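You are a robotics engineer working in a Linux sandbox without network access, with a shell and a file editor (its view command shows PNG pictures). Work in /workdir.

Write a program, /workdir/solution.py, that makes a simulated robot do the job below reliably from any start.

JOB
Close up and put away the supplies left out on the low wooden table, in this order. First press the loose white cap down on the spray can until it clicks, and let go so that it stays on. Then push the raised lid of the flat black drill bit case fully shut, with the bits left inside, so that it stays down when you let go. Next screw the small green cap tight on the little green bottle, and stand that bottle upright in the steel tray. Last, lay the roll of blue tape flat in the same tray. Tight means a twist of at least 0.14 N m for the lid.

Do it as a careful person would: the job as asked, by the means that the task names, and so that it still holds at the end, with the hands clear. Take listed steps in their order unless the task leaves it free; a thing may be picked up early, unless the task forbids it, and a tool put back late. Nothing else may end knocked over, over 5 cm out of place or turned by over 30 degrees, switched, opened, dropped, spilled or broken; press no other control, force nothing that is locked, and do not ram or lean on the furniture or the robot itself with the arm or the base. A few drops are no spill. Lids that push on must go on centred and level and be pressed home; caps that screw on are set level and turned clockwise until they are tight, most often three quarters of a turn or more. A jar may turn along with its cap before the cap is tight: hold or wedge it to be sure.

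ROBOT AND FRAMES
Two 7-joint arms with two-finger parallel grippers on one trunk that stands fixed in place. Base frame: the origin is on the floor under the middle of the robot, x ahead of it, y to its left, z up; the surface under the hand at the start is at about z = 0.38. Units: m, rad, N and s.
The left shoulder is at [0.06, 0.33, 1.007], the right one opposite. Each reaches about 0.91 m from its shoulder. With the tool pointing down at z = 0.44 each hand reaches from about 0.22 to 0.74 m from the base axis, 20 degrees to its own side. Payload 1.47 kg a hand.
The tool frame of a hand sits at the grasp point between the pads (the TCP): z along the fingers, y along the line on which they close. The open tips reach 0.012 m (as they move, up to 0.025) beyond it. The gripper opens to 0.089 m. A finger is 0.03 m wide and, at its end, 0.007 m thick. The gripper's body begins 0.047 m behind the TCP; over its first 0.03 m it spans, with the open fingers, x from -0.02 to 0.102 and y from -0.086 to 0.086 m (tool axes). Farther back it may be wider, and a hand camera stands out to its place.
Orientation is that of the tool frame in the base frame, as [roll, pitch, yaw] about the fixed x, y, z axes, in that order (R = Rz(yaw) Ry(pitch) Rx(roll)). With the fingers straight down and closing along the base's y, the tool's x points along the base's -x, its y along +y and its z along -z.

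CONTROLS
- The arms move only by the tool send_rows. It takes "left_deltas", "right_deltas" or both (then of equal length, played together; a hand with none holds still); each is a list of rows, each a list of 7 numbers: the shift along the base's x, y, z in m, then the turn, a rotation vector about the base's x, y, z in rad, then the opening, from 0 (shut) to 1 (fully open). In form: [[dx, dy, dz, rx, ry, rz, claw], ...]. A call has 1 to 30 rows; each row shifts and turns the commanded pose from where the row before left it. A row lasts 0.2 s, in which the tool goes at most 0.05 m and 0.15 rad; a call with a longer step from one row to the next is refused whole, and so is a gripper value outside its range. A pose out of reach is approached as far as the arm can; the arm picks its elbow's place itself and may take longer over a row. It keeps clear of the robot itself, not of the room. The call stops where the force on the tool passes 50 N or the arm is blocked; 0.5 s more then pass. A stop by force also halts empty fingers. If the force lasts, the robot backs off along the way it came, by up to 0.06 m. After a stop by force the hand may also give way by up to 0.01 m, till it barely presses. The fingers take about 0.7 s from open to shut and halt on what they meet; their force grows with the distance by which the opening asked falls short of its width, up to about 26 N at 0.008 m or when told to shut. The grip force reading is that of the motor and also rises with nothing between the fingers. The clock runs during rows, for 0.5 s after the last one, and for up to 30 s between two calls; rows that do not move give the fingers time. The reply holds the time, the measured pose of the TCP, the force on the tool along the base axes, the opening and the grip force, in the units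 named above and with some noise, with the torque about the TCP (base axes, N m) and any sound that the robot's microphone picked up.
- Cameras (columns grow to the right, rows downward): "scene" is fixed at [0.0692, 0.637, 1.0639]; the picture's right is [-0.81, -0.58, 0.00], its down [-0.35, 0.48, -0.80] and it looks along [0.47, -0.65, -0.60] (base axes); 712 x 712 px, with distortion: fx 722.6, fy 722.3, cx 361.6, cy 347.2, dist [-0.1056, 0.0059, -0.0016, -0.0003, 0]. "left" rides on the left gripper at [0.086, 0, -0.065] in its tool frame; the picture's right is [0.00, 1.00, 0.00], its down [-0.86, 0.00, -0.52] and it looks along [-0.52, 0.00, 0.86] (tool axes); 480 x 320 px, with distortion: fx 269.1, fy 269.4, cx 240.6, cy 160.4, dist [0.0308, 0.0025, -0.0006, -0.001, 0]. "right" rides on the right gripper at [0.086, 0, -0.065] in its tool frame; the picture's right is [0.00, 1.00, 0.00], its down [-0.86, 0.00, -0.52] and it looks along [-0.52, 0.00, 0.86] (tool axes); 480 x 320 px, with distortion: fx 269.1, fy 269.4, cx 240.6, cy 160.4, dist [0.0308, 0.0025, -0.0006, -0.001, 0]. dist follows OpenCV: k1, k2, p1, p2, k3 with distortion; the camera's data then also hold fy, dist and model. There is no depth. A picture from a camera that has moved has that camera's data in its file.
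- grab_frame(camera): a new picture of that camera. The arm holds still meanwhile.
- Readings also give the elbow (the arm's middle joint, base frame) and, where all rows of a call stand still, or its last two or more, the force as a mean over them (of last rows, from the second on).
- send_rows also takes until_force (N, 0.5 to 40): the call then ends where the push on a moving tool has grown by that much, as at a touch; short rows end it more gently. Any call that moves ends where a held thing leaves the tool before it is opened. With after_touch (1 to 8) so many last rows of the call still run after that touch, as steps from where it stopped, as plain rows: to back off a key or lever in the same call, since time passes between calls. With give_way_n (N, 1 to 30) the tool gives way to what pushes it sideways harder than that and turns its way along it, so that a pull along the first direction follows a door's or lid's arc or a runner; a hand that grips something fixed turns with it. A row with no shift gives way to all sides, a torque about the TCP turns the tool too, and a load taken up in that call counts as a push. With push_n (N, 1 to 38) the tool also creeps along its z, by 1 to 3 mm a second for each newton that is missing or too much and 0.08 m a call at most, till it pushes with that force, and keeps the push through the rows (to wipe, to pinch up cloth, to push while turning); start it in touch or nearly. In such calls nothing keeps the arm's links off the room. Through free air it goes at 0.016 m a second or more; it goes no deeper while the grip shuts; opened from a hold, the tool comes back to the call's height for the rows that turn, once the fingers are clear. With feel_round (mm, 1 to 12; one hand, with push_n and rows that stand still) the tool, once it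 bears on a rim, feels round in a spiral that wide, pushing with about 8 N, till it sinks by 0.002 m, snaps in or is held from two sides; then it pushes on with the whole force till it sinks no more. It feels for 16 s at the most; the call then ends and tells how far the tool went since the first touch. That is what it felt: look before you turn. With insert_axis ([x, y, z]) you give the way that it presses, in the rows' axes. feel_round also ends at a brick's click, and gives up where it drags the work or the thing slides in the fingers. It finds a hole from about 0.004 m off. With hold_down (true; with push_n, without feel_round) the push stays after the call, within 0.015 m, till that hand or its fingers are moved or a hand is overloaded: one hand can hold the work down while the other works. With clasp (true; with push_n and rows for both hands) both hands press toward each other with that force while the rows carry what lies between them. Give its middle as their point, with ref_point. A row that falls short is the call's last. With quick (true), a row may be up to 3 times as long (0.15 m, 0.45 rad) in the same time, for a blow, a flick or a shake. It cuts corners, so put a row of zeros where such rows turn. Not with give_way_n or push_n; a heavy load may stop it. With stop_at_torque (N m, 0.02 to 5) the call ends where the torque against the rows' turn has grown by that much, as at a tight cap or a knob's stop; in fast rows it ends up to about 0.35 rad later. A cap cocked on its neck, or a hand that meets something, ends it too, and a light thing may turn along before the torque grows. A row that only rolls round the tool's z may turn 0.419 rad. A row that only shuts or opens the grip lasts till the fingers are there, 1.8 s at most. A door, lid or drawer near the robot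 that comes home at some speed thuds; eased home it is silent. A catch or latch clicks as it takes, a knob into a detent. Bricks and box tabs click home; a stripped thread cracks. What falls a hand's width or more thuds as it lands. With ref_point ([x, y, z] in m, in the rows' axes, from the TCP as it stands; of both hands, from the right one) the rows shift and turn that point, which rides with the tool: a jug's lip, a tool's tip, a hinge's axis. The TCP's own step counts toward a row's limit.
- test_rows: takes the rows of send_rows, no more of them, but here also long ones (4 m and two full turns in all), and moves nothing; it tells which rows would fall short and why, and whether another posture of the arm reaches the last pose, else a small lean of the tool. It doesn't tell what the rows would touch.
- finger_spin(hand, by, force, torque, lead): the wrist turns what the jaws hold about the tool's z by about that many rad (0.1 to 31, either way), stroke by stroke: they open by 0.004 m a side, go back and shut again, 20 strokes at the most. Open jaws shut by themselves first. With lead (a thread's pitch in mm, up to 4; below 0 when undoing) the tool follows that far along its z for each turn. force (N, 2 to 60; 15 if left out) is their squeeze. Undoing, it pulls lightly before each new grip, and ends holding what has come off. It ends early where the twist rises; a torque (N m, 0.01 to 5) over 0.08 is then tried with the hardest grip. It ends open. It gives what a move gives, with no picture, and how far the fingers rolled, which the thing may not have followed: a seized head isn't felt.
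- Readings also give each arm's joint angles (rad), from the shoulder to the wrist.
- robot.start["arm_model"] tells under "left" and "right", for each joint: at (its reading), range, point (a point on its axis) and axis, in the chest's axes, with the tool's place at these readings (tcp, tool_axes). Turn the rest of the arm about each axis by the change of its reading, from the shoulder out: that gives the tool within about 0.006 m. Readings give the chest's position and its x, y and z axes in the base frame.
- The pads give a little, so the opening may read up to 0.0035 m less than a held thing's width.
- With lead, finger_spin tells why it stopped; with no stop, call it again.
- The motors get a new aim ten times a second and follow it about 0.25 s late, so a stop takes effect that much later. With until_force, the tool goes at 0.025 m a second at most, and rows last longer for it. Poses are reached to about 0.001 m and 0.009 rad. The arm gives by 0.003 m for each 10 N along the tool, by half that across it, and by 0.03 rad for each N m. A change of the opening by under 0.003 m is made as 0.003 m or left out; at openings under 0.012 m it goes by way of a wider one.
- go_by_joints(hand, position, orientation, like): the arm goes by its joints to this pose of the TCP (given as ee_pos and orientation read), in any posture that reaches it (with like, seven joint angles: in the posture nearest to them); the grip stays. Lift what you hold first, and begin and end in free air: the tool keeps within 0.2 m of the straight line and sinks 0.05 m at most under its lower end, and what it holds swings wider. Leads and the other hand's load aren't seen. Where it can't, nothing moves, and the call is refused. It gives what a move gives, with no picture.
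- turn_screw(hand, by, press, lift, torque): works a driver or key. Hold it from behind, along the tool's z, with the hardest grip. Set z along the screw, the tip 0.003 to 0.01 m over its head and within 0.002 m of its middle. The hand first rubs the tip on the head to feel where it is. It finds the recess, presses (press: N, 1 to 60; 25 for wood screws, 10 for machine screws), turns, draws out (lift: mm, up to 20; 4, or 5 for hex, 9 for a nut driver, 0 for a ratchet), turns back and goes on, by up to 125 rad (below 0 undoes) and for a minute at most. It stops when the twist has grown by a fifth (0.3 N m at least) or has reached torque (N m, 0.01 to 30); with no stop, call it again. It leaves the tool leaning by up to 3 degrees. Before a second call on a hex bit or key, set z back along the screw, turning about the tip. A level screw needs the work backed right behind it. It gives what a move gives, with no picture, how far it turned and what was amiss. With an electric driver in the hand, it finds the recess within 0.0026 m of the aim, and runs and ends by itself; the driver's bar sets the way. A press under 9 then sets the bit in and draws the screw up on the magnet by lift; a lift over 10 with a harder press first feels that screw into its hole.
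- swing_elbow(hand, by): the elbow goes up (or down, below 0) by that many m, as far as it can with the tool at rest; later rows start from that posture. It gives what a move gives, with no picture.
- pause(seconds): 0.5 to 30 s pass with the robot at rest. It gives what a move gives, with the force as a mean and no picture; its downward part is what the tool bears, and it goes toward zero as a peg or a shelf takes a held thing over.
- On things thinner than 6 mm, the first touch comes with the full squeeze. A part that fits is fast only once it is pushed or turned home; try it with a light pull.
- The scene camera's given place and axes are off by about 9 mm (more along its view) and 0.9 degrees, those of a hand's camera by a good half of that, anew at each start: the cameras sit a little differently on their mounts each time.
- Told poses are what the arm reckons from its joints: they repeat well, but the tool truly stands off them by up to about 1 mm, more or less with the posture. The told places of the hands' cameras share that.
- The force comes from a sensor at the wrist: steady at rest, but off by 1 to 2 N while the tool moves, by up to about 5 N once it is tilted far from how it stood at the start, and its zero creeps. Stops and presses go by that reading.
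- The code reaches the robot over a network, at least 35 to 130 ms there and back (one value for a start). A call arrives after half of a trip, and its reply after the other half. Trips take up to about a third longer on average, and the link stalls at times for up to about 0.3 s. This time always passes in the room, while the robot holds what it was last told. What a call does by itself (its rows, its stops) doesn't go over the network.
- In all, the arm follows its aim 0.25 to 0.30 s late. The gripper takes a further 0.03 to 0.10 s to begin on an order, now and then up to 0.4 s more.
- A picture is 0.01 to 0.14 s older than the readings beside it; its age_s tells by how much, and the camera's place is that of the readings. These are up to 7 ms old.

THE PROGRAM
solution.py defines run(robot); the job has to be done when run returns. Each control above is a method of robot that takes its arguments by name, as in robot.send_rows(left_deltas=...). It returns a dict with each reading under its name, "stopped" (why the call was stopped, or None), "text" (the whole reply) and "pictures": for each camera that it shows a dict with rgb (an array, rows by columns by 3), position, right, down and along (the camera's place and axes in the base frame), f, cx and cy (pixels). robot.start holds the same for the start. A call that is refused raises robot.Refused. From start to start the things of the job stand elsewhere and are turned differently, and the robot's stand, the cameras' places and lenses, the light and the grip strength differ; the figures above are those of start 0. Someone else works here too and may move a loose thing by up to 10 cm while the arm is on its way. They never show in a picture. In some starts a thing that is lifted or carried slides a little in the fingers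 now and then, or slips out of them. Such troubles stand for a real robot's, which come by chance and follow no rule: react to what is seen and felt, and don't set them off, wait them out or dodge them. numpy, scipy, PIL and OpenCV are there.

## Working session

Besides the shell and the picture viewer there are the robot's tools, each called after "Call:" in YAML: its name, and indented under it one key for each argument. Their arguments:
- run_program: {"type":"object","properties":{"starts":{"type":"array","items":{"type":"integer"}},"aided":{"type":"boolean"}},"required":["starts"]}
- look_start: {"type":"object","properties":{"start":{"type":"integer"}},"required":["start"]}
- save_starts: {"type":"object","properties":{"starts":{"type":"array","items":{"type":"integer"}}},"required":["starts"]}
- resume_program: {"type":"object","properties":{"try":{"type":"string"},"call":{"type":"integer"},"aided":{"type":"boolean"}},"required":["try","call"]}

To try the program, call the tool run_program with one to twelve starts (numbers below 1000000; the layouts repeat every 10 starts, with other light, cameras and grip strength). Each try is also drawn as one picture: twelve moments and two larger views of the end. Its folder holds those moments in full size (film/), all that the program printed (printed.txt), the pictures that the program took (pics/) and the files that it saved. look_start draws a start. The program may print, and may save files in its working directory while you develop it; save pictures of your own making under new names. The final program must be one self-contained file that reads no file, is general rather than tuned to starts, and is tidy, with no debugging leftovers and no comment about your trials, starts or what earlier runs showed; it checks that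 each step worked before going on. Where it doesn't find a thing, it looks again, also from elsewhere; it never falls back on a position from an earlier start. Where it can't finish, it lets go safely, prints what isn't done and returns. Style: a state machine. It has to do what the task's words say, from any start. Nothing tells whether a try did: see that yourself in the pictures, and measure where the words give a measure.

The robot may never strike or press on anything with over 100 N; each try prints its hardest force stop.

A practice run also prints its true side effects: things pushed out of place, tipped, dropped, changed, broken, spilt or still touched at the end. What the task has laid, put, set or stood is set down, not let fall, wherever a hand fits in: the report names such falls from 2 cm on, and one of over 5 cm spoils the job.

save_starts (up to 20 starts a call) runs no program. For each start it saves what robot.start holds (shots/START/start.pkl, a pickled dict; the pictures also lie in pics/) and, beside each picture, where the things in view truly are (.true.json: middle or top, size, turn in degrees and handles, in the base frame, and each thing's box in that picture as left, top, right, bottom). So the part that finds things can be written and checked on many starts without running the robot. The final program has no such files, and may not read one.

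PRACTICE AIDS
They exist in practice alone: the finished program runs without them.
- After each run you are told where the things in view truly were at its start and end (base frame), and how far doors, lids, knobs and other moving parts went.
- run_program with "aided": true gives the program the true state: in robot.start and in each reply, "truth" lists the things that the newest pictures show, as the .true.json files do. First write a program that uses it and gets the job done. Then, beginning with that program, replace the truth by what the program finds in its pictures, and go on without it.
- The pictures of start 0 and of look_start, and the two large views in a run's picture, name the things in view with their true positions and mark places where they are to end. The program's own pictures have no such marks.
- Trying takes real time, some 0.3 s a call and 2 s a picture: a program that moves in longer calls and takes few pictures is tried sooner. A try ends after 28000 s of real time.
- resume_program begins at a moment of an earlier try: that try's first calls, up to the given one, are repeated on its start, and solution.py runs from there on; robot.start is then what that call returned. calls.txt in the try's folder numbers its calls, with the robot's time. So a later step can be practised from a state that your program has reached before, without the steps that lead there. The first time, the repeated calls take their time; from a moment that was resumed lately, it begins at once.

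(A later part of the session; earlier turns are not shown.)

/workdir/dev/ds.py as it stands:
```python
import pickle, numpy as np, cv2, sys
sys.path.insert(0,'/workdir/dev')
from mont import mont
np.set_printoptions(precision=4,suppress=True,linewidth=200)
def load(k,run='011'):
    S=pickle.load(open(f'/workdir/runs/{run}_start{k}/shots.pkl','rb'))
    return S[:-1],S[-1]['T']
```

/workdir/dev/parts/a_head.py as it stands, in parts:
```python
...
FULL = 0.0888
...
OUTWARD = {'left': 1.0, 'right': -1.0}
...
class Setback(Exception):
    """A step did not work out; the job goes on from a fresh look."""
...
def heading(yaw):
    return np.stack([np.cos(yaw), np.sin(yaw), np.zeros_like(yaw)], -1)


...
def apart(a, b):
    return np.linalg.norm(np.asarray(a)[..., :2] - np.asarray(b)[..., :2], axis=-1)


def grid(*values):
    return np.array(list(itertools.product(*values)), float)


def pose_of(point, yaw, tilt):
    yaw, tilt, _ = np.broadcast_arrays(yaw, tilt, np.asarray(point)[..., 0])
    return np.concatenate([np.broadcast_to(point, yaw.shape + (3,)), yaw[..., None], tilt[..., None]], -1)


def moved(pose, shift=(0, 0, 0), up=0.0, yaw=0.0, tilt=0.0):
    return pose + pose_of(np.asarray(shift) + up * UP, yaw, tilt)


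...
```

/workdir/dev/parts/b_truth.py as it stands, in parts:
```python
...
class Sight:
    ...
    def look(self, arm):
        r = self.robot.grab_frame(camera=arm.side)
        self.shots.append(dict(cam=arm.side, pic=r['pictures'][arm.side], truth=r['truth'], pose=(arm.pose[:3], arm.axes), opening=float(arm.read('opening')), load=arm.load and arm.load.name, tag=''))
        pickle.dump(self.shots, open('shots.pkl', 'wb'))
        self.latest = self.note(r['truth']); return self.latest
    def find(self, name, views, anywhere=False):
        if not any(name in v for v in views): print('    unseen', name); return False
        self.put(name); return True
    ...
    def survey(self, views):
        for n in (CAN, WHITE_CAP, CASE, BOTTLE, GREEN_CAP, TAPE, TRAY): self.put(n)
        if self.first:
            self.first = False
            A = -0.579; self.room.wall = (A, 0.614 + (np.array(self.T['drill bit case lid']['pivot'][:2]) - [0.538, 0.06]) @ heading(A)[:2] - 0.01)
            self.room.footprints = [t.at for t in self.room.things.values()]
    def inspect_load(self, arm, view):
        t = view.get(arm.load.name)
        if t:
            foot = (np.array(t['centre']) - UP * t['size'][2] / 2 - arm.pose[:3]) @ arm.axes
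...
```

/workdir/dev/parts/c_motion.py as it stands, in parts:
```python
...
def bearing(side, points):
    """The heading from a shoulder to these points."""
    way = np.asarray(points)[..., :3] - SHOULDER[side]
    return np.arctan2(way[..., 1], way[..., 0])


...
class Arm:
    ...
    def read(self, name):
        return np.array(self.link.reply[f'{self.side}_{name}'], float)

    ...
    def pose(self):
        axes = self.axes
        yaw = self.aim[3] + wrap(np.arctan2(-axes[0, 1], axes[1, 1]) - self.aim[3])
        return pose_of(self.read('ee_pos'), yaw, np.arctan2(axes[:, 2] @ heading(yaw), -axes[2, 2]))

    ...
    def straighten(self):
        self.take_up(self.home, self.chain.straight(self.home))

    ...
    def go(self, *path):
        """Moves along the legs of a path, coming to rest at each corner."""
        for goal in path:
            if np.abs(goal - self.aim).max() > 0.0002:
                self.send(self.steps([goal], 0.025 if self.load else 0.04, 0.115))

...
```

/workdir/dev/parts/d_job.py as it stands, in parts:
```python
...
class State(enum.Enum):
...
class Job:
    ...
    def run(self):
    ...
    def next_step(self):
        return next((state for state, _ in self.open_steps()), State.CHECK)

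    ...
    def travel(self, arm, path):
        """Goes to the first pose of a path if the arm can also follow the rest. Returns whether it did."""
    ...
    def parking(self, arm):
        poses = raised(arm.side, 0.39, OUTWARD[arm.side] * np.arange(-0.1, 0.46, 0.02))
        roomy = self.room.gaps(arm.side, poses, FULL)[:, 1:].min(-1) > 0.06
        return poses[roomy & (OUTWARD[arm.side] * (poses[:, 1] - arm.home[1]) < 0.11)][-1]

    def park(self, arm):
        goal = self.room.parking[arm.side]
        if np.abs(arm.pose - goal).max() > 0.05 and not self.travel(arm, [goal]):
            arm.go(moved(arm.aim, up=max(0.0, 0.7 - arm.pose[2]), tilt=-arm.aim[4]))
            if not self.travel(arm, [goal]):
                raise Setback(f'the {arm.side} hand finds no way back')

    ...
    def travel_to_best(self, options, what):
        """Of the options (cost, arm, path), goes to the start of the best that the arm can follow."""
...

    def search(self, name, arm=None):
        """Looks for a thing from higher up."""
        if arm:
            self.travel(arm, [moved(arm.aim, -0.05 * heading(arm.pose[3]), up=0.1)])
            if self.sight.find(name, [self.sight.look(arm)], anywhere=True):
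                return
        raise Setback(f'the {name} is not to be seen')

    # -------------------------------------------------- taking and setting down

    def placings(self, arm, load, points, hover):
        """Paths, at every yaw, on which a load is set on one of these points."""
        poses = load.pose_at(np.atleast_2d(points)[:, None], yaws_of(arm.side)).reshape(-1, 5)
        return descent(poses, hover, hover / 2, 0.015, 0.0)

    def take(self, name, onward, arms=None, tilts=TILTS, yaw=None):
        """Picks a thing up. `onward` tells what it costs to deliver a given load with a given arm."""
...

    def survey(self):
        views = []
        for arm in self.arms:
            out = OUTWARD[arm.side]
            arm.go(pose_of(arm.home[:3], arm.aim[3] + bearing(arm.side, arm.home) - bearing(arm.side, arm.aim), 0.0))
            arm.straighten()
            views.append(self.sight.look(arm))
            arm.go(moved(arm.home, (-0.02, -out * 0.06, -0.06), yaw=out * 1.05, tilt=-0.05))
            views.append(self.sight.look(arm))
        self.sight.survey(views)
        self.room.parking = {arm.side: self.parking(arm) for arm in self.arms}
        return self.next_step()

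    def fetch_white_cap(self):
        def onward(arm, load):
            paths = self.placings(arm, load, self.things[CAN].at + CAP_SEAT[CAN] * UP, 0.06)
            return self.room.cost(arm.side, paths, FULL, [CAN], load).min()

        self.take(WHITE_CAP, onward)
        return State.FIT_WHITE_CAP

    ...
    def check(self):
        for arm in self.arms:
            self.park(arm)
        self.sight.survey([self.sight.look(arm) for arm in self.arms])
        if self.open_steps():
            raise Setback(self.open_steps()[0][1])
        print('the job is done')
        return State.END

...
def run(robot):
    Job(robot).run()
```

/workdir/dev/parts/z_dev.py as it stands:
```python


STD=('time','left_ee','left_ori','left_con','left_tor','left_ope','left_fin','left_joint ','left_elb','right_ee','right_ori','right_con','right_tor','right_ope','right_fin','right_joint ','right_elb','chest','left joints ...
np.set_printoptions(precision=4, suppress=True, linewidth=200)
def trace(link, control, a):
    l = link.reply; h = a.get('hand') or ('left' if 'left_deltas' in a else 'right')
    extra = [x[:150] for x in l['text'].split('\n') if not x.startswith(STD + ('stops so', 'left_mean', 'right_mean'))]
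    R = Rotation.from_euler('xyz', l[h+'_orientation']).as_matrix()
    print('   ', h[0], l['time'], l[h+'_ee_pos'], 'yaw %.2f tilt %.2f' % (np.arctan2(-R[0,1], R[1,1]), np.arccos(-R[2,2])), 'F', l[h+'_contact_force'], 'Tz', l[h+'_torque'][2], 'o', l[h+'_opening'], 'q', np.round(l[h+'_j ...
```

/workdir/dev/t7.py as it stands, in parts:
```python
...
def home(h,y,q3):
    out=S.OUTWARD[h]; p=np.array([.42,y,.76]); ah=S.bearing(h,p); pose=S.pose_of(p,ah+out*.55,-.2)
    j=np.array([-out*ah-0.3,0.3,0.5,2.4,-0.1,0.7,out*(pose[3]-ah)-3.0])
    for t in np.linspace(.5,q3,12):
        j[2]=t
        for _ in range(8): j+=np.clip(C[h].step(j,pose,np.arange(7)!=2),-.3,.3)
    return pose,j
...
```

View /workdir/pics/m0.png

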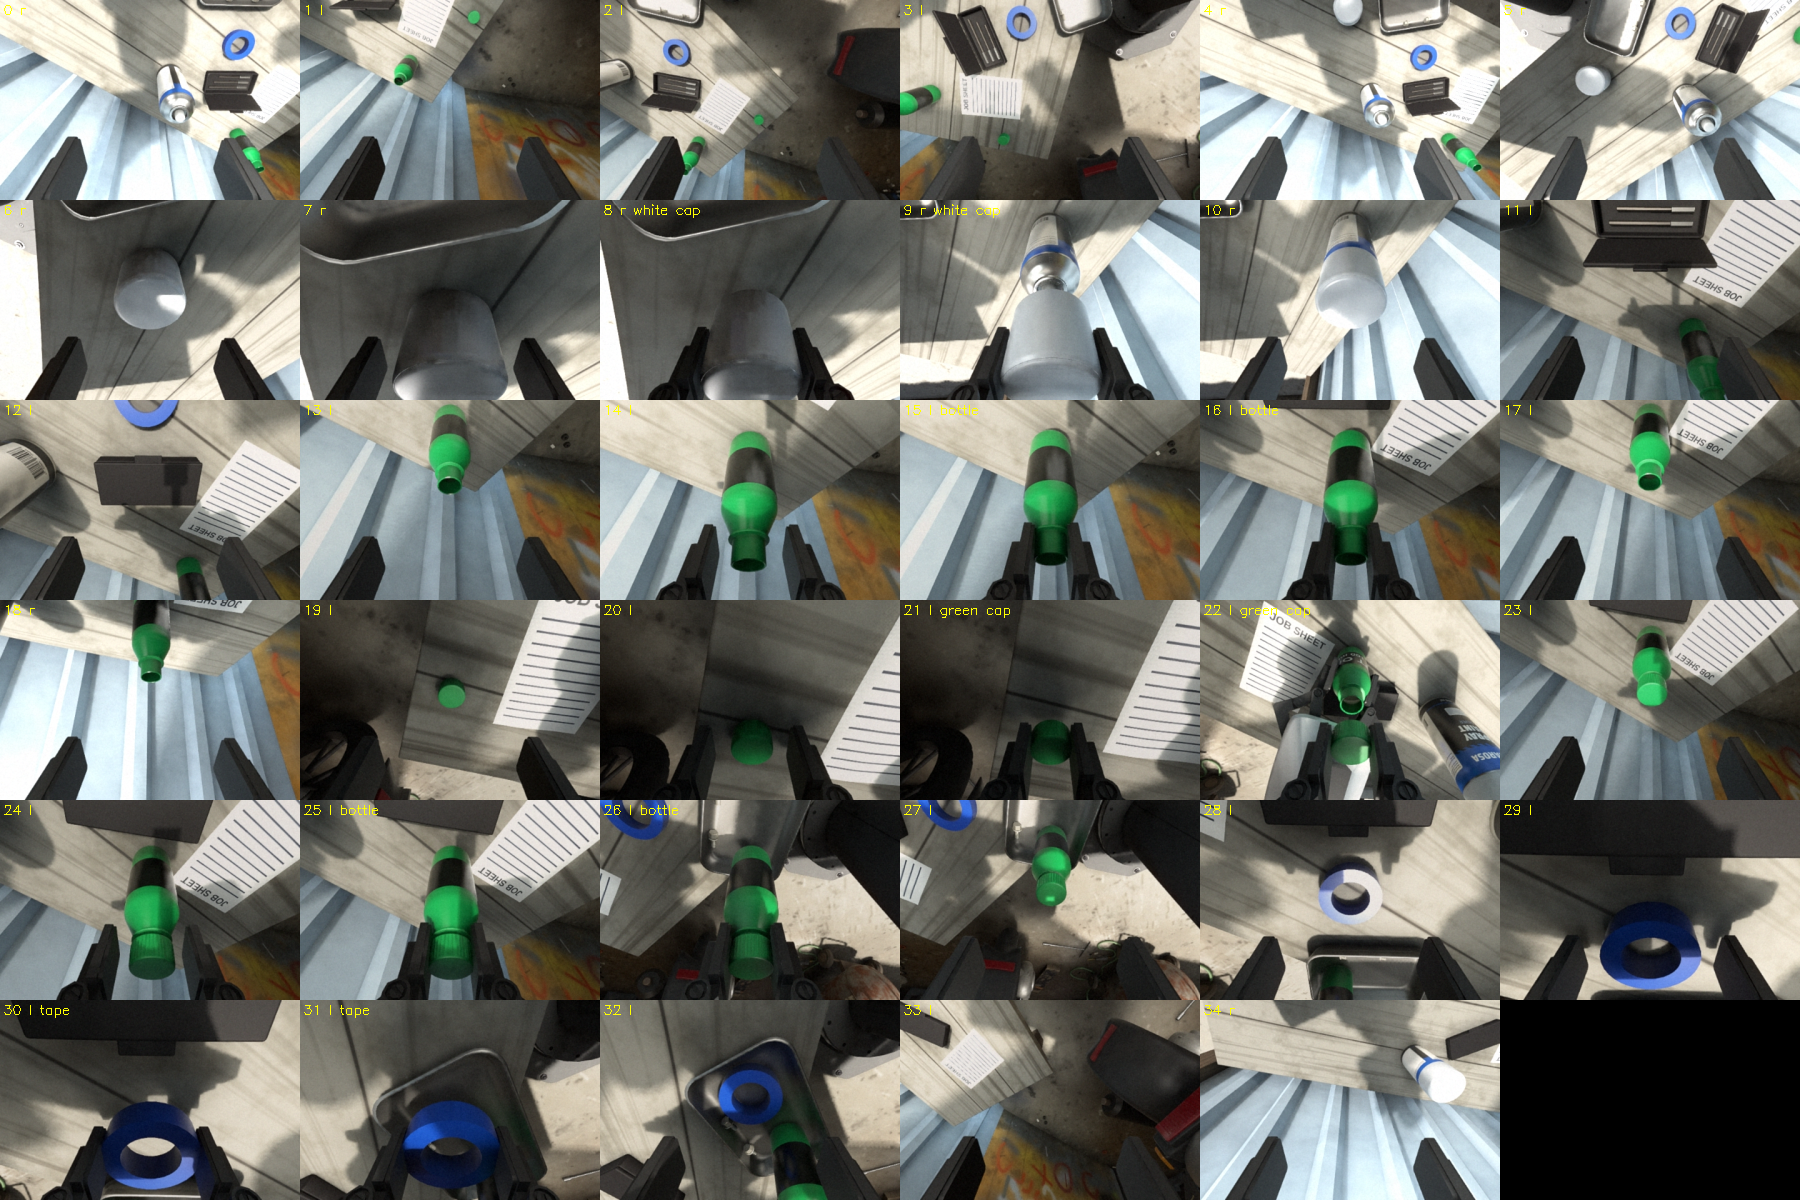

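```bash
cd /workdir/dev && python3 - <<'E'
import re
p='parts/d_job.py'; s=open(p).read()
a=s.index("    def survey(self):"); b=s.index("    def fetch_white_cap")
s=s[:a]+'''    def survey(self):
        self.look_round()
        return self.next_step()

'''+s[b:]
a=s.index("    def search(self, name, arm=None):"); b=s.index("    # -------------------------------------------------- taking and setting down")
s=s[:a]+'''    def overlook(self, arm, point, twist):
        """Looks nearly straight down on a place from high up, with the wrist turned by so much."""
        offsets = np.arange(-0.16, 0.17, 0.04)
        spots = grid(point[0] + offsets, point[1] + offsets, [0.72])
        poses = pose_of(spots, bearing(arm.side, spots) + OUTWARD[arm.side] * twist, -0.35)[:, None]
        cost = self.room.cost(arm.side, poses, FULL, load=arm.load) + 15 * apart(spots, point)
        self.travel_to_best([(c, arm, pose) for c, pose in zip(cost, poses)], 'view of the table')
        return self.sight.look(arm)

    def look_round(self):
        """Looks at the whole table with both hands, each from three sides, and finds everything on it."""
        views = []
        for arm in self.arms:
            arm.go(pose_of(arm.home[:3], arm.aim[3] + bearing(arm.side, arm.home) - bearing(arm.side, arm.aim), 0.0))
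            arm.straighten()
            views.append(self.sight.look(arm))
        self.sight.find_wall(views)
        self.room.parking = {arm.side: self.parking(arm) for arm in self.arms}
        for arm in self.arms:
            out = OUTWARD[arm.side]
            views += [self.overlook(arm, (0.42 + out * 0.03, out * y), twist) for y, twist in ((0.1, 2.0), (0.16, 3.6))]
            self.park(arm)
        self.sight.survey(views)
        if os.path.exists('/workdir/dev/ONLY_SURVEY') or ONLY_SURVEY: raise SystemExit  #DEV

    def search(self, name, arm=None):
        """Looks for a thing from higher up."""
        if arm:
            self.travel(arm, [moved(arm.aim, -0.05 * heading(arm.pose[3]), up=0.1)])
            if self.sight.find(name, [self.sight.look(arm)], anywhere=True):
                return
        raise Setback(f'the {name} is not to be seen')

'''+s[b:]
s=s.replace("        if os.path.exists('/workdir/dev/ONLY_SURVEY') or ONLY_SURVEY: raise SystemExit  #DEV\n","")
s=s.replace("""        self.look_round()
        return self.next_step()
""","""        self.look_round()
        if ONLY_SURVEY: return State.END  #DEV
        return self.next_step()
""")
s=s.replace("""        self.sight.survey([self.sight.look(arm) for arm in self.arms])
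""","""        self.look_round()
""")
open(p,'w').write(s)
p='parts/b_truth.py'; s=open(p).read()
s=s.replace("""        if self.first:
            self.first = False
            A = -0.579; self.room.wall = (A, 0.614 + (np.array(self.T['drill bit case lid']['pivot'][:2]) - [0.538, 0.06]) @ heading(A)[:2] - 0.01)
            self.room.footprints = [t.at for t in self.room.things.values()]
""","""        if self.first:
            self.first = False
            self.room.footprints = [t.at for t in self.room.things.values()]
    def find_wall(self, views):
        if self.first:
            A = -0.579; self.room.wall = (A, 0.614 + (np.array(self.T['drill bit case lid']['pivot'][:2]) - [0.538, 0.06]) @ heading(A)[:2] - 0.01)
""")
open(p,'w').write(s)
open('parts/z_dev.py','a').write("ONLY_SURVEY = False\n")
E
cat > build.sh <<'E'
cd /workdir/dev/parts
V="b_camera.py b_shapes.py b_vision.py"
if [ "$1" = truth ]; then cat a_head.py b_truth.py c_motion.py d_job.py z_dev.py > /workdir/solution.py
elif [ "$1" = final ]; then cat a_head.py $V c_motion.py d_job.py | grep -v '#DEV' > /workdir/solution.py
else cat a_head.py $V c_motion.py d_job.py z_dev.py > /workdir/solution.py; fi
python3 -m py_compile /workdir/solution.py
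[ "$1" = final ] || sed -i 's/^def run(robot):/def run(robot):\n    import sys; sys.stdout=open("log.txt","w",buffering=1)/' /workdir/solution.py
[ "$2" = survey ] && sed -i 's/^ONLY_SURVEY = False/ONLY_SURVEY = True/' /workdir/solution.py
true
E
sh build.sh truth survey; head -30 mock.py; OMP_NUM_THREADS=1 python3 mock.py 0 10; cat /tmp/mock3.txt | cut -c1-200 | head -50
```

```text
"""kinematic mock for planner tests"""
import numpy as np, pickle, sys, io, contextlib, copy, time, importlib.util, os
from scipy.spatial.transform import Rotation as Rot
sys.path.insert(0,'/workdir/dev')
src=''.join(open('/workdir/dev/parts/'+f).read() for f in('a_head.py','b_truth.py','c_motion.py','d_job.py','z_dev.py')).replace("pickle.dump(self.shots, open('shots.pkl', 'wb'))","pass")
open('/tmp/mocksol.py','w').write(src) if __name__=='__main__' else None
sys.path.insert(0,'/tmp'); import mocksol as S
from ds import load
A=-0.579; n=np.array([np.cos(A),np.sin(A)]); t=np.array([-n[1],n[0]])
LAY=[load(k) for k in range(10)]
LAY=[(T,{s['cam']:s['pose'] for s in Sh if s['tag']=='start'}) for Sh,T in LAY]
SIZE={'spray can':(.033,.179),'wcap':(.033,.051),'empty oil bottle':(.022,.128),'gcap':(.014,.016),'insulating tape':(.031,.019)}
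class Refused(Exception): pass
def layout(seed):
    rng=np.random.default_rng(seed); T,poses=copy.deepcopy(LAY[seed%10])
    if seed<10: return T,poses
    piv=np.array(T['drill bit case lid']['pivot'][:2]); wall=0.614+(piv-[0.538,0.06])@n
    def put(nm,s,d): T[nm]['centre'][:2]=list(n*(wall-d)+t*(piv@t+s))
    def ok():
        r=S.Room(); sg=S.Sight.__new__(S.Sight); sg.room=r; sg.T={}; sg.first=False; sg.note(list(T.values())); sg.survey([])
        for nm in (S.CAN,S.WHITE_CAP,S.BOTTLE,S.GREEN_CAP,S.TAPE):
            p=r.things[nm].at
            if r.free_radius(p[None],[nm])[0]<S.RADIUS[nm]+0.015: return False
            if not(0.055<wall-p[:2]@n<0.40 and (p[:2]-piv)@t<0.23): return False
        tr=r.things[S.TRAY]; pts=tr.at+S.grid([-.08,-.04,0,.04,.08],[-.055,0,.055],[0])@S.turned(tr.yaw).T
        return r.free_radius(pts,[S.TRAY]).min()>-0.012 and min(b.distance(pts+[0,0,.01]).min() for b in S.blocks_of(r.things[S.CASE]))>0.01 and 0.1<wall-tr.at[:2]@n<0.40
    T0=copy.deepcopy(T)
    while True:
        T.update(copy.deepcopy(T0))
        if seed%20<10:
0 DONE t=321 calls=186 cpu=33 0.16 0.16 0.16 0.16 0.96 0.67 0.77 0.92 0.98 1.56 1.96 2.65 2.66 2.73 0.46 0.16 0.16 0.16 0.16 0.83 0.53 0.58 0.68 0.84 0.57 1.09r3 1.05 0.82 1.09r0 0.26 0.00 10.81 10.85 7.64 7.34 0.16 0.16 0.16 0.16 setback: no clear way to the spray can | setback (note) swing dev 0.067
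1 DONE t=279 calls=169 cpu=9 0.16 0.16 0.16 0.16 1.19 0.71 0.55 2.54r5 1.81 1.82 0.70 2.54r1 0.26 0.00 11.04 10.72 8.07 7.89 0.16 0.16 0.16 0.16 setback (note) swing dev 0.066
2 FAIL t=161 calls=78 cpu=7 0.16 0.16 0.16 0.16 0.57 0.16 0.63 0.79 0.86 0.86 0.90 1.00 1.00 1.03 1.14 1.15 0.16 0.16 0.16 0.16 0.63 0.79 0.86 0.86 0.90 1.00 1.00 1.03 1.14 1.15 0.16 0.16 0.16 0.16 0.63 0.79 0.86 0.86 0.90 1.00 1.00 1.03 1.14 1.15 0.16 0.16 0.16 0.16 0.63 0.79 0.86 0.86 0.90 1.00 1.00 1.03 1.14 1.15 LIMIT setback left [-0.8024  0.8565  1.2393  2.2612  2.0301 -0.7364 -3.1677] | LIMIT setback left [-0.8424  0.9167  1.2809  2.2529  2.0086 -0.8111 -3.2891] | LIMIT setback left [-0.8816  0.9913  1.329
3 DONE t=326 calls=191 cpu=10 0.16 0.16 0.16 0.16 0.98 0.31 0.36 1.52r1 1.36 1.39 1.45 1.00 1.52r1 0.16 0.16 0.16 0.16 1.52r1 1.52r1 0.25 0.00 11.38 11.11 13.61 13.17 0.16 0.16 0.16 0.16 setback: the bottle cannot be held where it stands | setback (note) swing dev 0.065
4 FAIL t=205 calls=110 cpu=33 0.16 0.16 0.16 0.16 1.68 1.10 1.16 5.64 0.85 0.16 0.16 0.16 0.16 1.60 0.96 1.00 1.99 5.48 0.70 0.16 0.16 0.16 0.16 1.60 0.96 1.00 1.99 5.48 0.70 0.16 0.16 0.16 0.16 1.60 0.96 1.00 1.99 5.48 0.70 LIMIT setback left [-0.8024  0.8564  1.2391  2.2608  2.0302 -0.7362 -3.1674] | LIMIT setback left [-0.8424  0.9165  1.2807  2.2525  2.0088 -0.8108 -3.2888] | LIMIT setback left [-0.8816  0.9911  1.329
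5 DONE t=262 calls=155 cpu=8 0.16 0.16 0.16 0.16 1.09 0.58 1.87 4.94r8 1.18 1.17 4.64r0 0.26 0.00 11.36 10.93 8.49 7.81 0.16 0.16 0.16 0.16 
6 FAIL t=189 calls=100 cpu=8 0.16 0.16 0.16 0.16 1.28 0.33 0.67 0.71 0.89 0.91 2.71r0 1.13 1.19 1.24 1.24 1.31 1.31 1.33 1.35 1.36 1.46 0.16 0.16 0.16 0.16 2.71r0 1.13 1.19 1.24 1.24 1.31 1.31 1.33 1.35 1.36 1.46 0.16 0.16 0.16 0.16 2.71r0 1.13 1.19 1.24 1.24 1.31 1.31 1.33 1.35 1.36 1.46 0.16 0.16 0.16 0.16 2.71r0 1.13 1.19 1.24 1.24 1.31 1.31 1.33 1.35 1.36 1.46 LIMIT setback left [-0.8026  0.8572  1.2391  2.2604  2.03   -0.7367 -3.1678] | LIMIT setback left [-0.8426  0.9174  1.2808  2.2522  2.0084 -0.8114 -3.2892] | LIMIT setback left [-0.8818  0.992   1.329
7 DONE t=269 calls=159 cpu=7 0.16 0.16 0.16 0.16 0.96 0.51 0.40 2.20r18 1.55 1.15 2.20r3 0.25 0.00 10.82 10.53 8.17 7.55 0.16 0.16 0.16 0.16 setback (note) swing dev 0.070
8 FAIL t=294 calls=158 cpu=6 0.16 0.16 0.35 0.16 1.08 0.78 1.28 2.60r0 3.00r1 3.00r2 3.17r3 3.22r4 3.27r5 3.40r6 3.42r7 3.70r8 3.72r9 4.04r10 4.18r11 4.23r12 4.51r13 4.54r14 4.58r15 1.80 1.05 4.58r0 0.16 0.16 0.35 0.16 4.58r0 4.58r0 0.16 0.16 0.35 0.16 4.58r0 4.58r0 0.16 0.16 0.35 0.16 4.58r0 4.58r0 LIMIT setback left [-0.4736  0.9293  1.1967  2.1106  2.0289 -0.7849 -3.1635] | LIMIT setback left [-0.483   0.9845  1.2348  2.0922  2.0082 -0.8514 -3.2653] | LIMIT setback left [-0.4921  1.0505  1.280
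9 FAIL t=135 calls=56 cpu=5 0.16 0.16 0.16 0.16 1.17 1.22 1.29 1.32 1.33 1.34 1.35 1.37 1.47 1.48 0.16 0.16 0.16 0.16 1.17 1.22 1.29 1.32 1.33 1.34 1.35 1.37 1.47 1.48 0.16 0.16 0.16 0.16 1.17 1.22 1.29 1.32 1.33 1.34 1.35 1.37 1.47 1.48 0.16 0.16 0.16 0.16 1.17 1.22 1.29 1.32 1.33 1.34 1.35 1.37 1.47 1.48 LIMIT setback right [-0.8434  0.8479  1.3109  2.3833  1.9716 -0.7287 -3.0993] | LIMIT setback right [-0.869   0.9035  1.3348  2.362   1.9705 -0.7986 -3.2399] | LIMIT setback right [-0.8959  0.9763  1.
survey
    l 0.7 [0.42, 0.1888, 0.76] yaw -0.00 tilt 0.00 F [0, 0, 0] Tz 0 o 0.0888 q [-0.2, 0.2, 0.6, 2.6, -0.2, 0.4, -2.6] 
    take up [-0.219  0.197  0.558  2.55  -0.249  0.436 -2.587] [-0.1795  0.2792  0.5     2.3954 -0.0615  0.6777 -2.5983]
    l 2.7 [0.42, 0.1888, 0.76] yaw 0.18 tilt 0.20 F [0, 0, 0] Tz 0 o 0.0888 q [-0.2, 0.3, 0.5, 2.4, -0.1, 0.7, -2.6] 
    l 3.4 [0.42, 0.1888, 0.76] yaw 0.18 tilt 0.20 F [0, 0, 0] Tz 0 o 0.0888 q [-0.2, 0.3, 0.5, 2.4, -0.1, 0.7, -2.6] 
    r 4.3 [0.42, -0.162, 0.76] yaw 0.06 tilt 0.00 F [0, 0, 0] Tz 0 o 0.0888 q [-0.3, 0.3, 0.7, 2.5, -0.4, 0.5, -2.5] 
    take up [-0.324  0.259  0.713  2.505 -0.38   0.468 -2.487] [-0.1144  0.3083  0.5     2.3556 -0.0815  0.6927 -2.5821]
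    r 6.3 [0.42, -0.162, 0.76] yaw -0.11 tilt 0.20 F [0, 0, 0] Tz 0 o 0.0888 q [-0.1, 0.3, 0.5, 2.4, -0.1, 0.7, -2.6] 
    r 7.4 [0.39, -0.24, 0.78] yaw -0.28 tilt 0.00 F [0, 0, 0] Tz 0 o 0.0888 q [-0.2, -0.0, 0.5, 2.7, 0.0, 0.5, -2.6] 
    try view of the table left cost 0.16 [ 0.45    0.1     0.72    1.4672 -0.35  ]
    l 10.3 [0.45, 0.1, 0.72] yaw 1.47 tilt 0.35 F [0, 0, 0] Tz 0 o 0.0888 q [-0.0, 0.5, 0.5, 2.4, 0.5, 0.3, -1.7] 
    try view of the table left cost 0.16 [ 0.45    0.16    0.72    3.1889 -0.35  ]
    l 11.8 [0.46, 0.06, 0.72] yaw 1.97 tilt 0.35 F [0, 0, 0] Tz 0 o 0.0888 q [0.2, 0.5, 0.4, 2.4, 0.7, 0.0, -1.3] 
    l 14.5 [0.45, 0.16, 0.72] yaw -3.09 tilt 0.35 F [0, 0, 0] Tz 0 o 0.0888 q [0.7, 0.5, 0.0, 2.4, 1.7, -0.3, -1.0] 
    l 19.8 [0.3924, 0.2752, 0.7776] yaw 0.51 tilt 0.01 F [0, 0, 0] Tz 0 o 0.0888 q [0.5, -0.0, -0.4, 2.7, 0.0, 0.5, -2.5] 
    l 20.5 [0.39, 0.28, 0.78] yaw 0.40 tilt 0.00 F [0, 0, 0] Tz 0 o 0.0888 q [0.5, -0.0, -0.4, 2.7, -0.0, 0.4, -2.6] 
    try view of the table right cost 0.16 [ 0.39   -0.1     0.72   -1.3913 -0.35  ]
    r 23.2 [0.39, -0.1, 0.72] yaw -1.39 tilt 0.35 F [0, 0, 0] Tz 0 o 0.0888 q [-0.1, 0.4, 0.6, 2.5, 0.5, 0.2, -1.8] 
    try view of the table right cost 0.16 [ 0.39   -0.16    0.72   -3.1243 -0.35  ]
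    r 24.7 [0.4, -0.06, 0.72] yaw -1.90 tilt 0.35 F [0, 0, 0] Tz 0 o 0.0888 q [0.1, 0.4, 0.6, 2.5, 0.8, -0.1, -1.4] 
    r 27.4 [0.39, -0.16, 0.72] yaw -3.12 tilt 0.35 F [0, 0, 0] Tz 0 o 0.0888 q [-0.0, 0.6, 0.8, 2.6, 1.3, -0.6, -0.7] 
    r 32.7 [0.39, -0.2368, 0.7776] yaw -0.40 tilt 0.01 F [0, 0, 0] Tz 0 o 0.0888 q [0.1, -0.0, 0.2, 2.7, 0.0, 0.5, -2.5] 
    r 33.4 [0.39, -0.24, 0.78] yaw -0.28 tilt 0.00 F [0, 0, 0] Tz 0 o 0.0888 q [0.1, -0.0, 0.2, 2.7, 0.0, 0.5, -2.6] 
fetch white cap
    try white cap right cost 0.98 [ 0.28  -0.07   0.418 -2.85   0.15 ]
    r 38.5 [0.28, -0.07, 0.64] yaw -2.85 tilt 0.15 F [0, 0, 0] Tz 0 o 0.0888 q [0.7, 0.5, 0.1, 2.5, 0.1, 0.2, 0.4] 
    r 39.8 [0.28, -0.07, 0.488] yaw -2.85 tilt 0.15 F [0, 0, 0] Tz 0 o 0.0888 q [0.7, 1.1, 0.1, 2.2, 0.1, -0.1, 0.4] 
    r 43.3 [0.28, -0.07, 0.418] yaw -2.85 tilt 0.15 F [0, 0, 0] Tz 0 o 0.0888 q [0.7, 1.3, 0.1, 2.0, 0.1, -0.1, 0.4] 
    r 44.0 [0.28, -0.07, 0.418] yaw -2.85 tilt 0.15 F [0, 0, 0] Tz 0 o 0.066 q [0.7, 1.3, 0.1, 2.0, 0.1, -0.1, 0.4] 
    r 44.9 [0.28, -0.07, 0.443] yaw -2.85 tilt 0.15 F [0, 0, 0] Tz 0 o 0.066 q [0.7, 1.3, 0.1, 2.1, 0.1, -0.1, 0.4] 
fit white cap
    in hand white cap change [-0. -0. -0.] tilt 0
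    try spray can right cost 0.31 [ 0.337 -0.251  0.565 -2.85   0.15 ]
    r 47.0 [0.28, -0.07, 0.623] yaw -2.85 tilt 0.15 F [0, 0, 0] Tz 0 o 0.066 q [0.7, 0.6, 0.1, 2.5, 0.1, 0.2, 0.4] 
    r 49.1 [0.337, -0.251, 0.625] yaw -2.85 tilt 0.15 F [0, 0, 0] Tz 0 o 0.066 q [0.3, 0.6, -0.0, 2.7, -0.0, 0.1, -0.0] 
    truth white cap [np.float64(0.337), np.float64(-0.251), np.float64(0.6125000000000003)] tilt 0
    in hand white cap change [-0. -0. -0.] tilt 0
    r 49.8 [0.337, -0.251, 0.605] yaw -2.85 tilt 0.15 F [0, 0, 0] Tz 0 o 0.066 q [0.3, 0.6, -0.0, 2.6, -0.0, 0.0, -0.0] 
    r 52.1 [0.337, -0.251, 0.565] yaw -2.85 tilt 0.15 F [0, 0, 0] Tz 0 o 0.066 q [0.3, 0.8, -0.0, 2.5, -0.0, -0.1, -0.0] stopped
    r 52.8 [0.337, -0.251, 0.565] yaw -2.85 tilt 0.15 F [0, 0, np.float64(3.400000000000003)] Tz 0 o 0.066 q [0.3, 0.8, -0.0, 2.5, -0.0, -0.1, -0.0] 
    r 53.5 [0.337, -0.251, 0.565] yaw -2.85 tilt 0.15 F [0, 0, np.float64(6.800000000000006)] Tz 0 o 0.066 q [0.3, 0.8, -0.0, 2.5, -0.0, -0.1, -0.0] 
    r 54.2 [0.337, -0.251, 0.565] yaw -2.85 tilt 0.15 F [0, 0, np.float64(10.20000000000001)] Tz 0 o 0.066 q [0.3, 0.8, -0.0, 2.5, -0.0, -0.1, -0.0] 
    r 54.9 [0.337, -0.251, 0.565] yaw -2.85 tilt 0.15 F [0, 0, np.float64(13.600000000000012)] Tz 0 o 0.066 q [0.3, 0.8, -0.0, 2.5, -0.0, -0.1, -0.0] heard: snap
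    r 55.8 [0.337, -0.251, 0.565] yaw -2.85 tilt 0.15 F [0, 0, np.float64(0.10880000000029755)] Tz 0 o 0.066 q [0.3, 0.8, -0.0, 2.6, -0.0, -0.1, -0.0] 
    r 56.5 [0.337, -0.251, 0.5649] yaw -2.85 tilt 0.15 F [0, 0, 0] Tz 0 o 0.0888 q [0.3, 0.8, -0.0, 2.6, -0.0, -0.1, -0.0] 
    r 57.4 [0.337, -0.251, 0.6349] yaw -2.85 tilt 0.15 F [0, 0, 0] Tz 0 o 0.0888 q [0.3, 0.5, -0.0, 2.7, -0.0, 0.1, -0.0] 
shut case
    r 58.1 [0.337, -0.251, 0.6399] yaw -2.85 tilt 0.15 F [0, 0, 0] Tz 0 o 0.0888 q [0.3, 0.5, -0.0, 2.7, -0.0, 0.1, -0.0] 
    r 63.2 [0.39, -0.24, 0.7799] yaw -0.28 tilt 0.00 F [0, 0, 0] Tz 0 o 0.0888 q [-0.1, -0.0, 0.4, 2.7, 0.0, 0.5, -2.6] 
    try drill bit case left cost 0.36 [ 0.5085  0.11    0.4298 -0.      0.    ]
```

```bash
cd /workdir/dev && python3 - <<'E'
p='parts/d_job.py'; s=open(p).read()
s=s.replace('''    def overlook(self, arm, point, twist):
        """Looks nearly straight down on a place from high up, with the wrist turned by so much."""
        offsets = np.arange(-0.16, 0.17, 0.04)
        spots = grid(point[0] + offsets, point[1] + offsets, [0.72])
        poses = pose_of(spots, bearing(arm.side, spots) + OUTWARD[arm.side] * twist, -0.35)[:, None]
''','''    def overlook(self, arm, point, twist, tilt):
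        """Looks down from high over a place, with the wrist turned by so much."""
        offsets = np.arange(-0.16, 0.17, 0.04)
        spots = grid(point[0] + offsets, point[1] + offsets, [0.74])
        poses = pose_of(spots, bearing(arm.side, spots) + OUTWARD[arm.side] * twist, tilt)[:, None]
''')
s=s.replace('''            views += [self.overlook(arm, (0.42 + out * 0.03, out * y), twist) for y, twist in ((0.1, 2.0), (0.16, 3.6))]
            self.park(arm)
''','''            views.append(self.overlook(arm, (0.42 + out * 0.03, out * 0.08), 1.9, -0.3))
            views.append(self.overlook(arm, (0.52 + out * 0.03, out * 0.12), 3.6, -0.1))
            if self.travel(arm, [arm.home]):
                arm.straighten()
            self.park(arm)
''')
open(p,'w').write(s)
E
sh build.sh truth survey; OMP_NUM_THREADS=1 python3 mock.py 0 10 | cut -c1-250; cat /tmp/mock3.txt | cut -c1-200 | head -32
```

```text
0 DONE t=347 calls=195 cpu=35 0.16 0.16 0.16 0.19 0.96 0.67 0.77 0.92 0.98 1.56 1.96 2.65 2.66 2.73 0.46 0.16 0.16 0.16 0.19 0.83 0.53 0.58 0.68 0.84 1.40 1.57 0.57 1.09r3 1.05 0.82 1.09r0 0.26 0.00 10.81 10.85 7.64 7.34 0.16 0.16 0.16 0.19 setback: 
1 DONE t=294 calls=174 cpu=8 0.16 0.16 0.16 0.19 1.19 0.71 0.55 2.54r5 1.81 0.74 2.54r1 0.26 0.00 11.04 10.72 8.07 7.89 0.16 0.16 0.16 0.19 
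2 DONE t=279 calls=168 cpu=6 0.16 0.16 0.16 0.16 0.57 0.16 0.63 1.50r0 0.83 0.63 1.50r0 0.37 0.00 10.78 10.58 7.60 7.40 0.16 0.16 0.16 0.16 
3 DONE t=297 calls=172 cpu=9 0.16 0.16 0.16 0.97 0.98 0.31 0.36 1.52r1 1.36 1.01 1.52r1 0.25 0.00 11.38 11.11 13.61 13.17 0.16 0.16 0.16 0.97 
4 FAIL t=242 calls=130 cpu=33 0.16 0.16 0.16 0.52 1.68 1.10 1.16 5.64 0.85 0.16 0.16 0.16 0.52 1.60 0.96 1.00 1.99 5.48 0.70 0.16 0.16 0.16 0.52 1.60 0.96 1.00 1.99 5.48 0.70 0.16 0.16 0.16 0.52 1.60 0.96 1.00 1.99 5.48 0.70 setback: no clear way to 
5 DONE t=275 calls=159 cpu=7 0.16 0.16 0.16 0.52 1.09 0.58 1.87 4.94r8 1.18 1.17 4.64r0 0.26 0.00 11.36 10.93 8.49 7.81 0.16 0.16 0.16 0.52 
6 DONE t=275 calls=168 cpu=7 0.16 0.16 0.16 0.19 1.28 0.33 0.67 2.71r0 1.06 0.69 2.71r0 0.25 0.00 11.02 11.04 7.88 7.60 0.16 0.16 0.16 0.19 
7 DONE t=281 calls=165 cpu=8 0.16 0.16 0.16 0.97 0.96 0.51 0.40 2.20r18 1.55 1.15 2.20r3 0.25 0.00 10.82 10.53 8.17 7.55 0.16 0.16 0.16 0.97 
8 DONE t=269 calls=159 cpu=7 0.16 0.16 0.81 0.16 1.08 0.78 1.28 2.60r0 3.00r1 3.00r2 3.17r3 3.22r4 3.27r5 3.40r6 3.42r7 3.70r8 3.72r9 4.04r10 4.18r11 4.23r12 4.51r13 4.54r14 4.58r15 1.80 1.05 4.58r0 0.67 0.00 11.07 10.90 8.01 7.72 0.16 0.16 0.81 0.16
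9 FAIL t=246 calls=112 cpu=44 0.16 0.16 0.16 0.19 1.17 0.78 0.84 0.99 1.09 2.59 0.53 0.16 0.16 0.16 0.19 0.99 0.67 0.73 0.78 1.76 1.80 0.31 0.16 0.16 0.16 0.19 0.99 0.67 0.73 0.78 1.76 1.80 0.31 0.16 0.16 0.16 0.19 0.99 0.67 0.73 0.78 1.76 1.80 0.31 
survey
    l 0.7 [0.42, 0.1888, 0.76] yaw -0.00 tilt 0.00 F [0, 0, 0] Tz 0 o 0.0888 q [-0.2, 0.2, 0.6, 2.6, -0.2, 0.4, -2.6] 
    take up [-0.219  0.197  0.558  2.55  -0.249  0.436 -2.587] [-0.1795  0.2792  0.5     2.3954 -0.0615  0.6777 -2.5983]
    l 2.7 [0.42, 0.1888, 0.76] yaw 0.18 tilt 0.20 F [0, 0, 0] Tz 0 o 0.0888 q [-0.2, 0.3, 0.5, 2.4, -0.1, 0.7, -2.6] 
    l 3.4 [0.42, 0.1888, 0.76] yaw 0.18 tilt 0.20 F [0, 0, 0] Tz 0 o 0.0888 q [-0.2, 0.3, 0.5, 2.4, -0.1, 0.7, -2.6] 
    r 4.3 [0.42, -0.162, 0.76] yaw 0.06 tilt 0.00 F [0, 0, 0] Tz 0 o 0.0888 q [-0.3, 0.3, 0.7, 2.5, -0.4, 0.5, -2.5] 
    take up [-0.324  0.259  0.713  2.505 -0.38   0.468 -2.487] [-0.1144  0.3083  0.5     2.3556 -0.0815  0.6927 -2.5821]
    r 6.3 [0.42, -0.162, 0.76] yaw -0.11 tilt 0.20 F [0, 0, 0] Tz 0 o 0.0888 q [-0.1, 0.3, 0.5, 2.4, -0.1, 0.7, -2.6] 
    r 7.4 [0.39, -0.24, 0.78] yaw -0.28 tilt 0.00 F [0, 0, 0] Tz 0 o 0.0888 q [-0.2, -0.0, 0.5, 2.7, 0.0, 0.5, -2.6] 
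    try view of the table left cost 0.16 [ 0.45  0.08  0.74  1.33 -0.3 ]
    l 10.1 [0.45, 0.08, 0.74] yaw 1.33 tilt 0.30 F [0, 0, 0] Tz 0 o 0.0888 q [0.0, 0.4, 0.4, 2.3, 0.3, 0.4, -1.7] 
    try view of the table left cost 0.16 [ 0.55    0.12    0.74    3.1951 -0.1   ]
    l 14.0 [0.55, 0.12, 0.74] yaw -3.09 tilt 0.10 F [0, 0, 0] Tz 0 o 0.0888 q [0.8, 0.6, -0.4, 2.1, 0.3, 0.5, 0.2] 
    l 19.3 [0.4344, 0.1812, 0.7578] yaw 0.51 tilt 0.19 F [0, 0, 0] Tz 0 o 0.0888 q [0.1, 0.3, 0.3, 2.4, 0.1, 0.6, -2.4] 
    l 20.4 [0.42, 0.1888, 0.76] yaw 0.18 tilt 0.20 F [0, 0, 0] Tz 0 o 0.0888 q [0.0, 0.3, 0.3, 2.4, 0.0, 0.7, -2.7] 
    take up [ 0.028  0.256  0.299  2.396  0.034  0.677 -2.67 ] [-0.1795  0.2792  0.5     2.3954 -0.0615  0.6777 -2.5983]
    l 22.4 [0.42, 0.1888, 0.76] yaw 0.18 tilt 0.20 F [0, 0, 0] Tz 0 o 0.0888 q [-0.2, 0.3, 0.5, 2.4, -0.1, 0.7, -2.6] 
    l 23.1 [0.42, 0.1888, 0.76] yaw 0.18 tilt 0.20 F [0, 0, 0] Tz 0 o 0.0888 q [-0.2, 0.3, 0.5, 2.4, -0.1, 0.7, -2.6] 
    l 24.2 [0.39, 0.28, 0.78] yaw 0.40 tilt 0.00 F [0, 0, 0] Tz 0 o 0.0888 q [-0.3, -0.0, 0.4, 2.7, 0.0, 0.4, -2.6] 
    try view of the table right cost 0.16 [ 0.39   -0.08    0.74   -1.2517 -0.3   ]
    r 26.5 [0.39, -0.08, 0.74] yaw -1.25 tilt 0.30 F [0, 0, 0] Tz 0 o 0.0888 q [-0.0, 0.3, 0.6, 2.5, 0.4, 0.3, -1.7] 
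    try view of the table right cost 0.97 [ 0.45   -0.12    0.74   -3.1061 -0.1   ]
    r 30.4 [0.45, -0.12, 0.74] yaw -3.11 tilt 0.10 F [0, 0, 0] Tz 0 o 0.0888 q [0.9, 0.4, -0.4, 2.4, 0.3, 0.3, 0.3] 
    r 35.7 [0.4233, -0.1573, 0.7578] yaw -0.45 tilt 0.19 F [0, 0, 0] Tz 0 o 0.0888 q [0.1, 0.3, 0.2, 2.4, 0.1, 0.6, -2.4] 
    r 36.8 [0.42, -0.162, 0.76] yaw -0.11 tilt 0.20 F [0, 0, 0] Tz 0 o 0.0888 q [0.1, 0.3, 0.3, 2.4, 0.0, 0.7, -2.7] 
    take up [ 0.122  0.28   0.27   2.356  0.035  0.691 -2.669] [-0.1144  0.3083  0.5     2.3556 -0.0815  0.6927 -2.5821]
    r 38.8 [0.42, -0.162, 0.76] yaw -0.11 tilt 0.20 F [0, 0, 0] Tz 0 o 0.0888 q [-0.1, 0.3, 0.5, 2.4, -0.1, 0.7, -2.6] 
    r 39.9 [0.39, -0.24, 0.78] yaw -0.28 tilt 0.00 F [0, 0, 0] Tz 0 o 0.0888 q [-0.2, -0.0, 0.5, 2.7, 0.0, 0.5, -2.6] 
fetch white cap
    try white cap right cost 0.98 [ 0.28  -0.07   0.418 -2.85   0.15 ]
    r 45.0 [0.28, -0.07, 0.64] yaw -2.85 tilt 0.15 F [0, 0, 0] Tz 0 o 0.0888 q [0.6, 0.6, 0.2, 2.5, -0.1, 0.2, 0.6] 
    r 46.3 [0.28, -0.07, 0.488] yaw -2.85 tilt 0.15 F [0, 0, 0] Tz 0 o 0.0888 q [0.7, 1.1, 0.1, 2.2, -0.1, -0.1, 0.6] 
```

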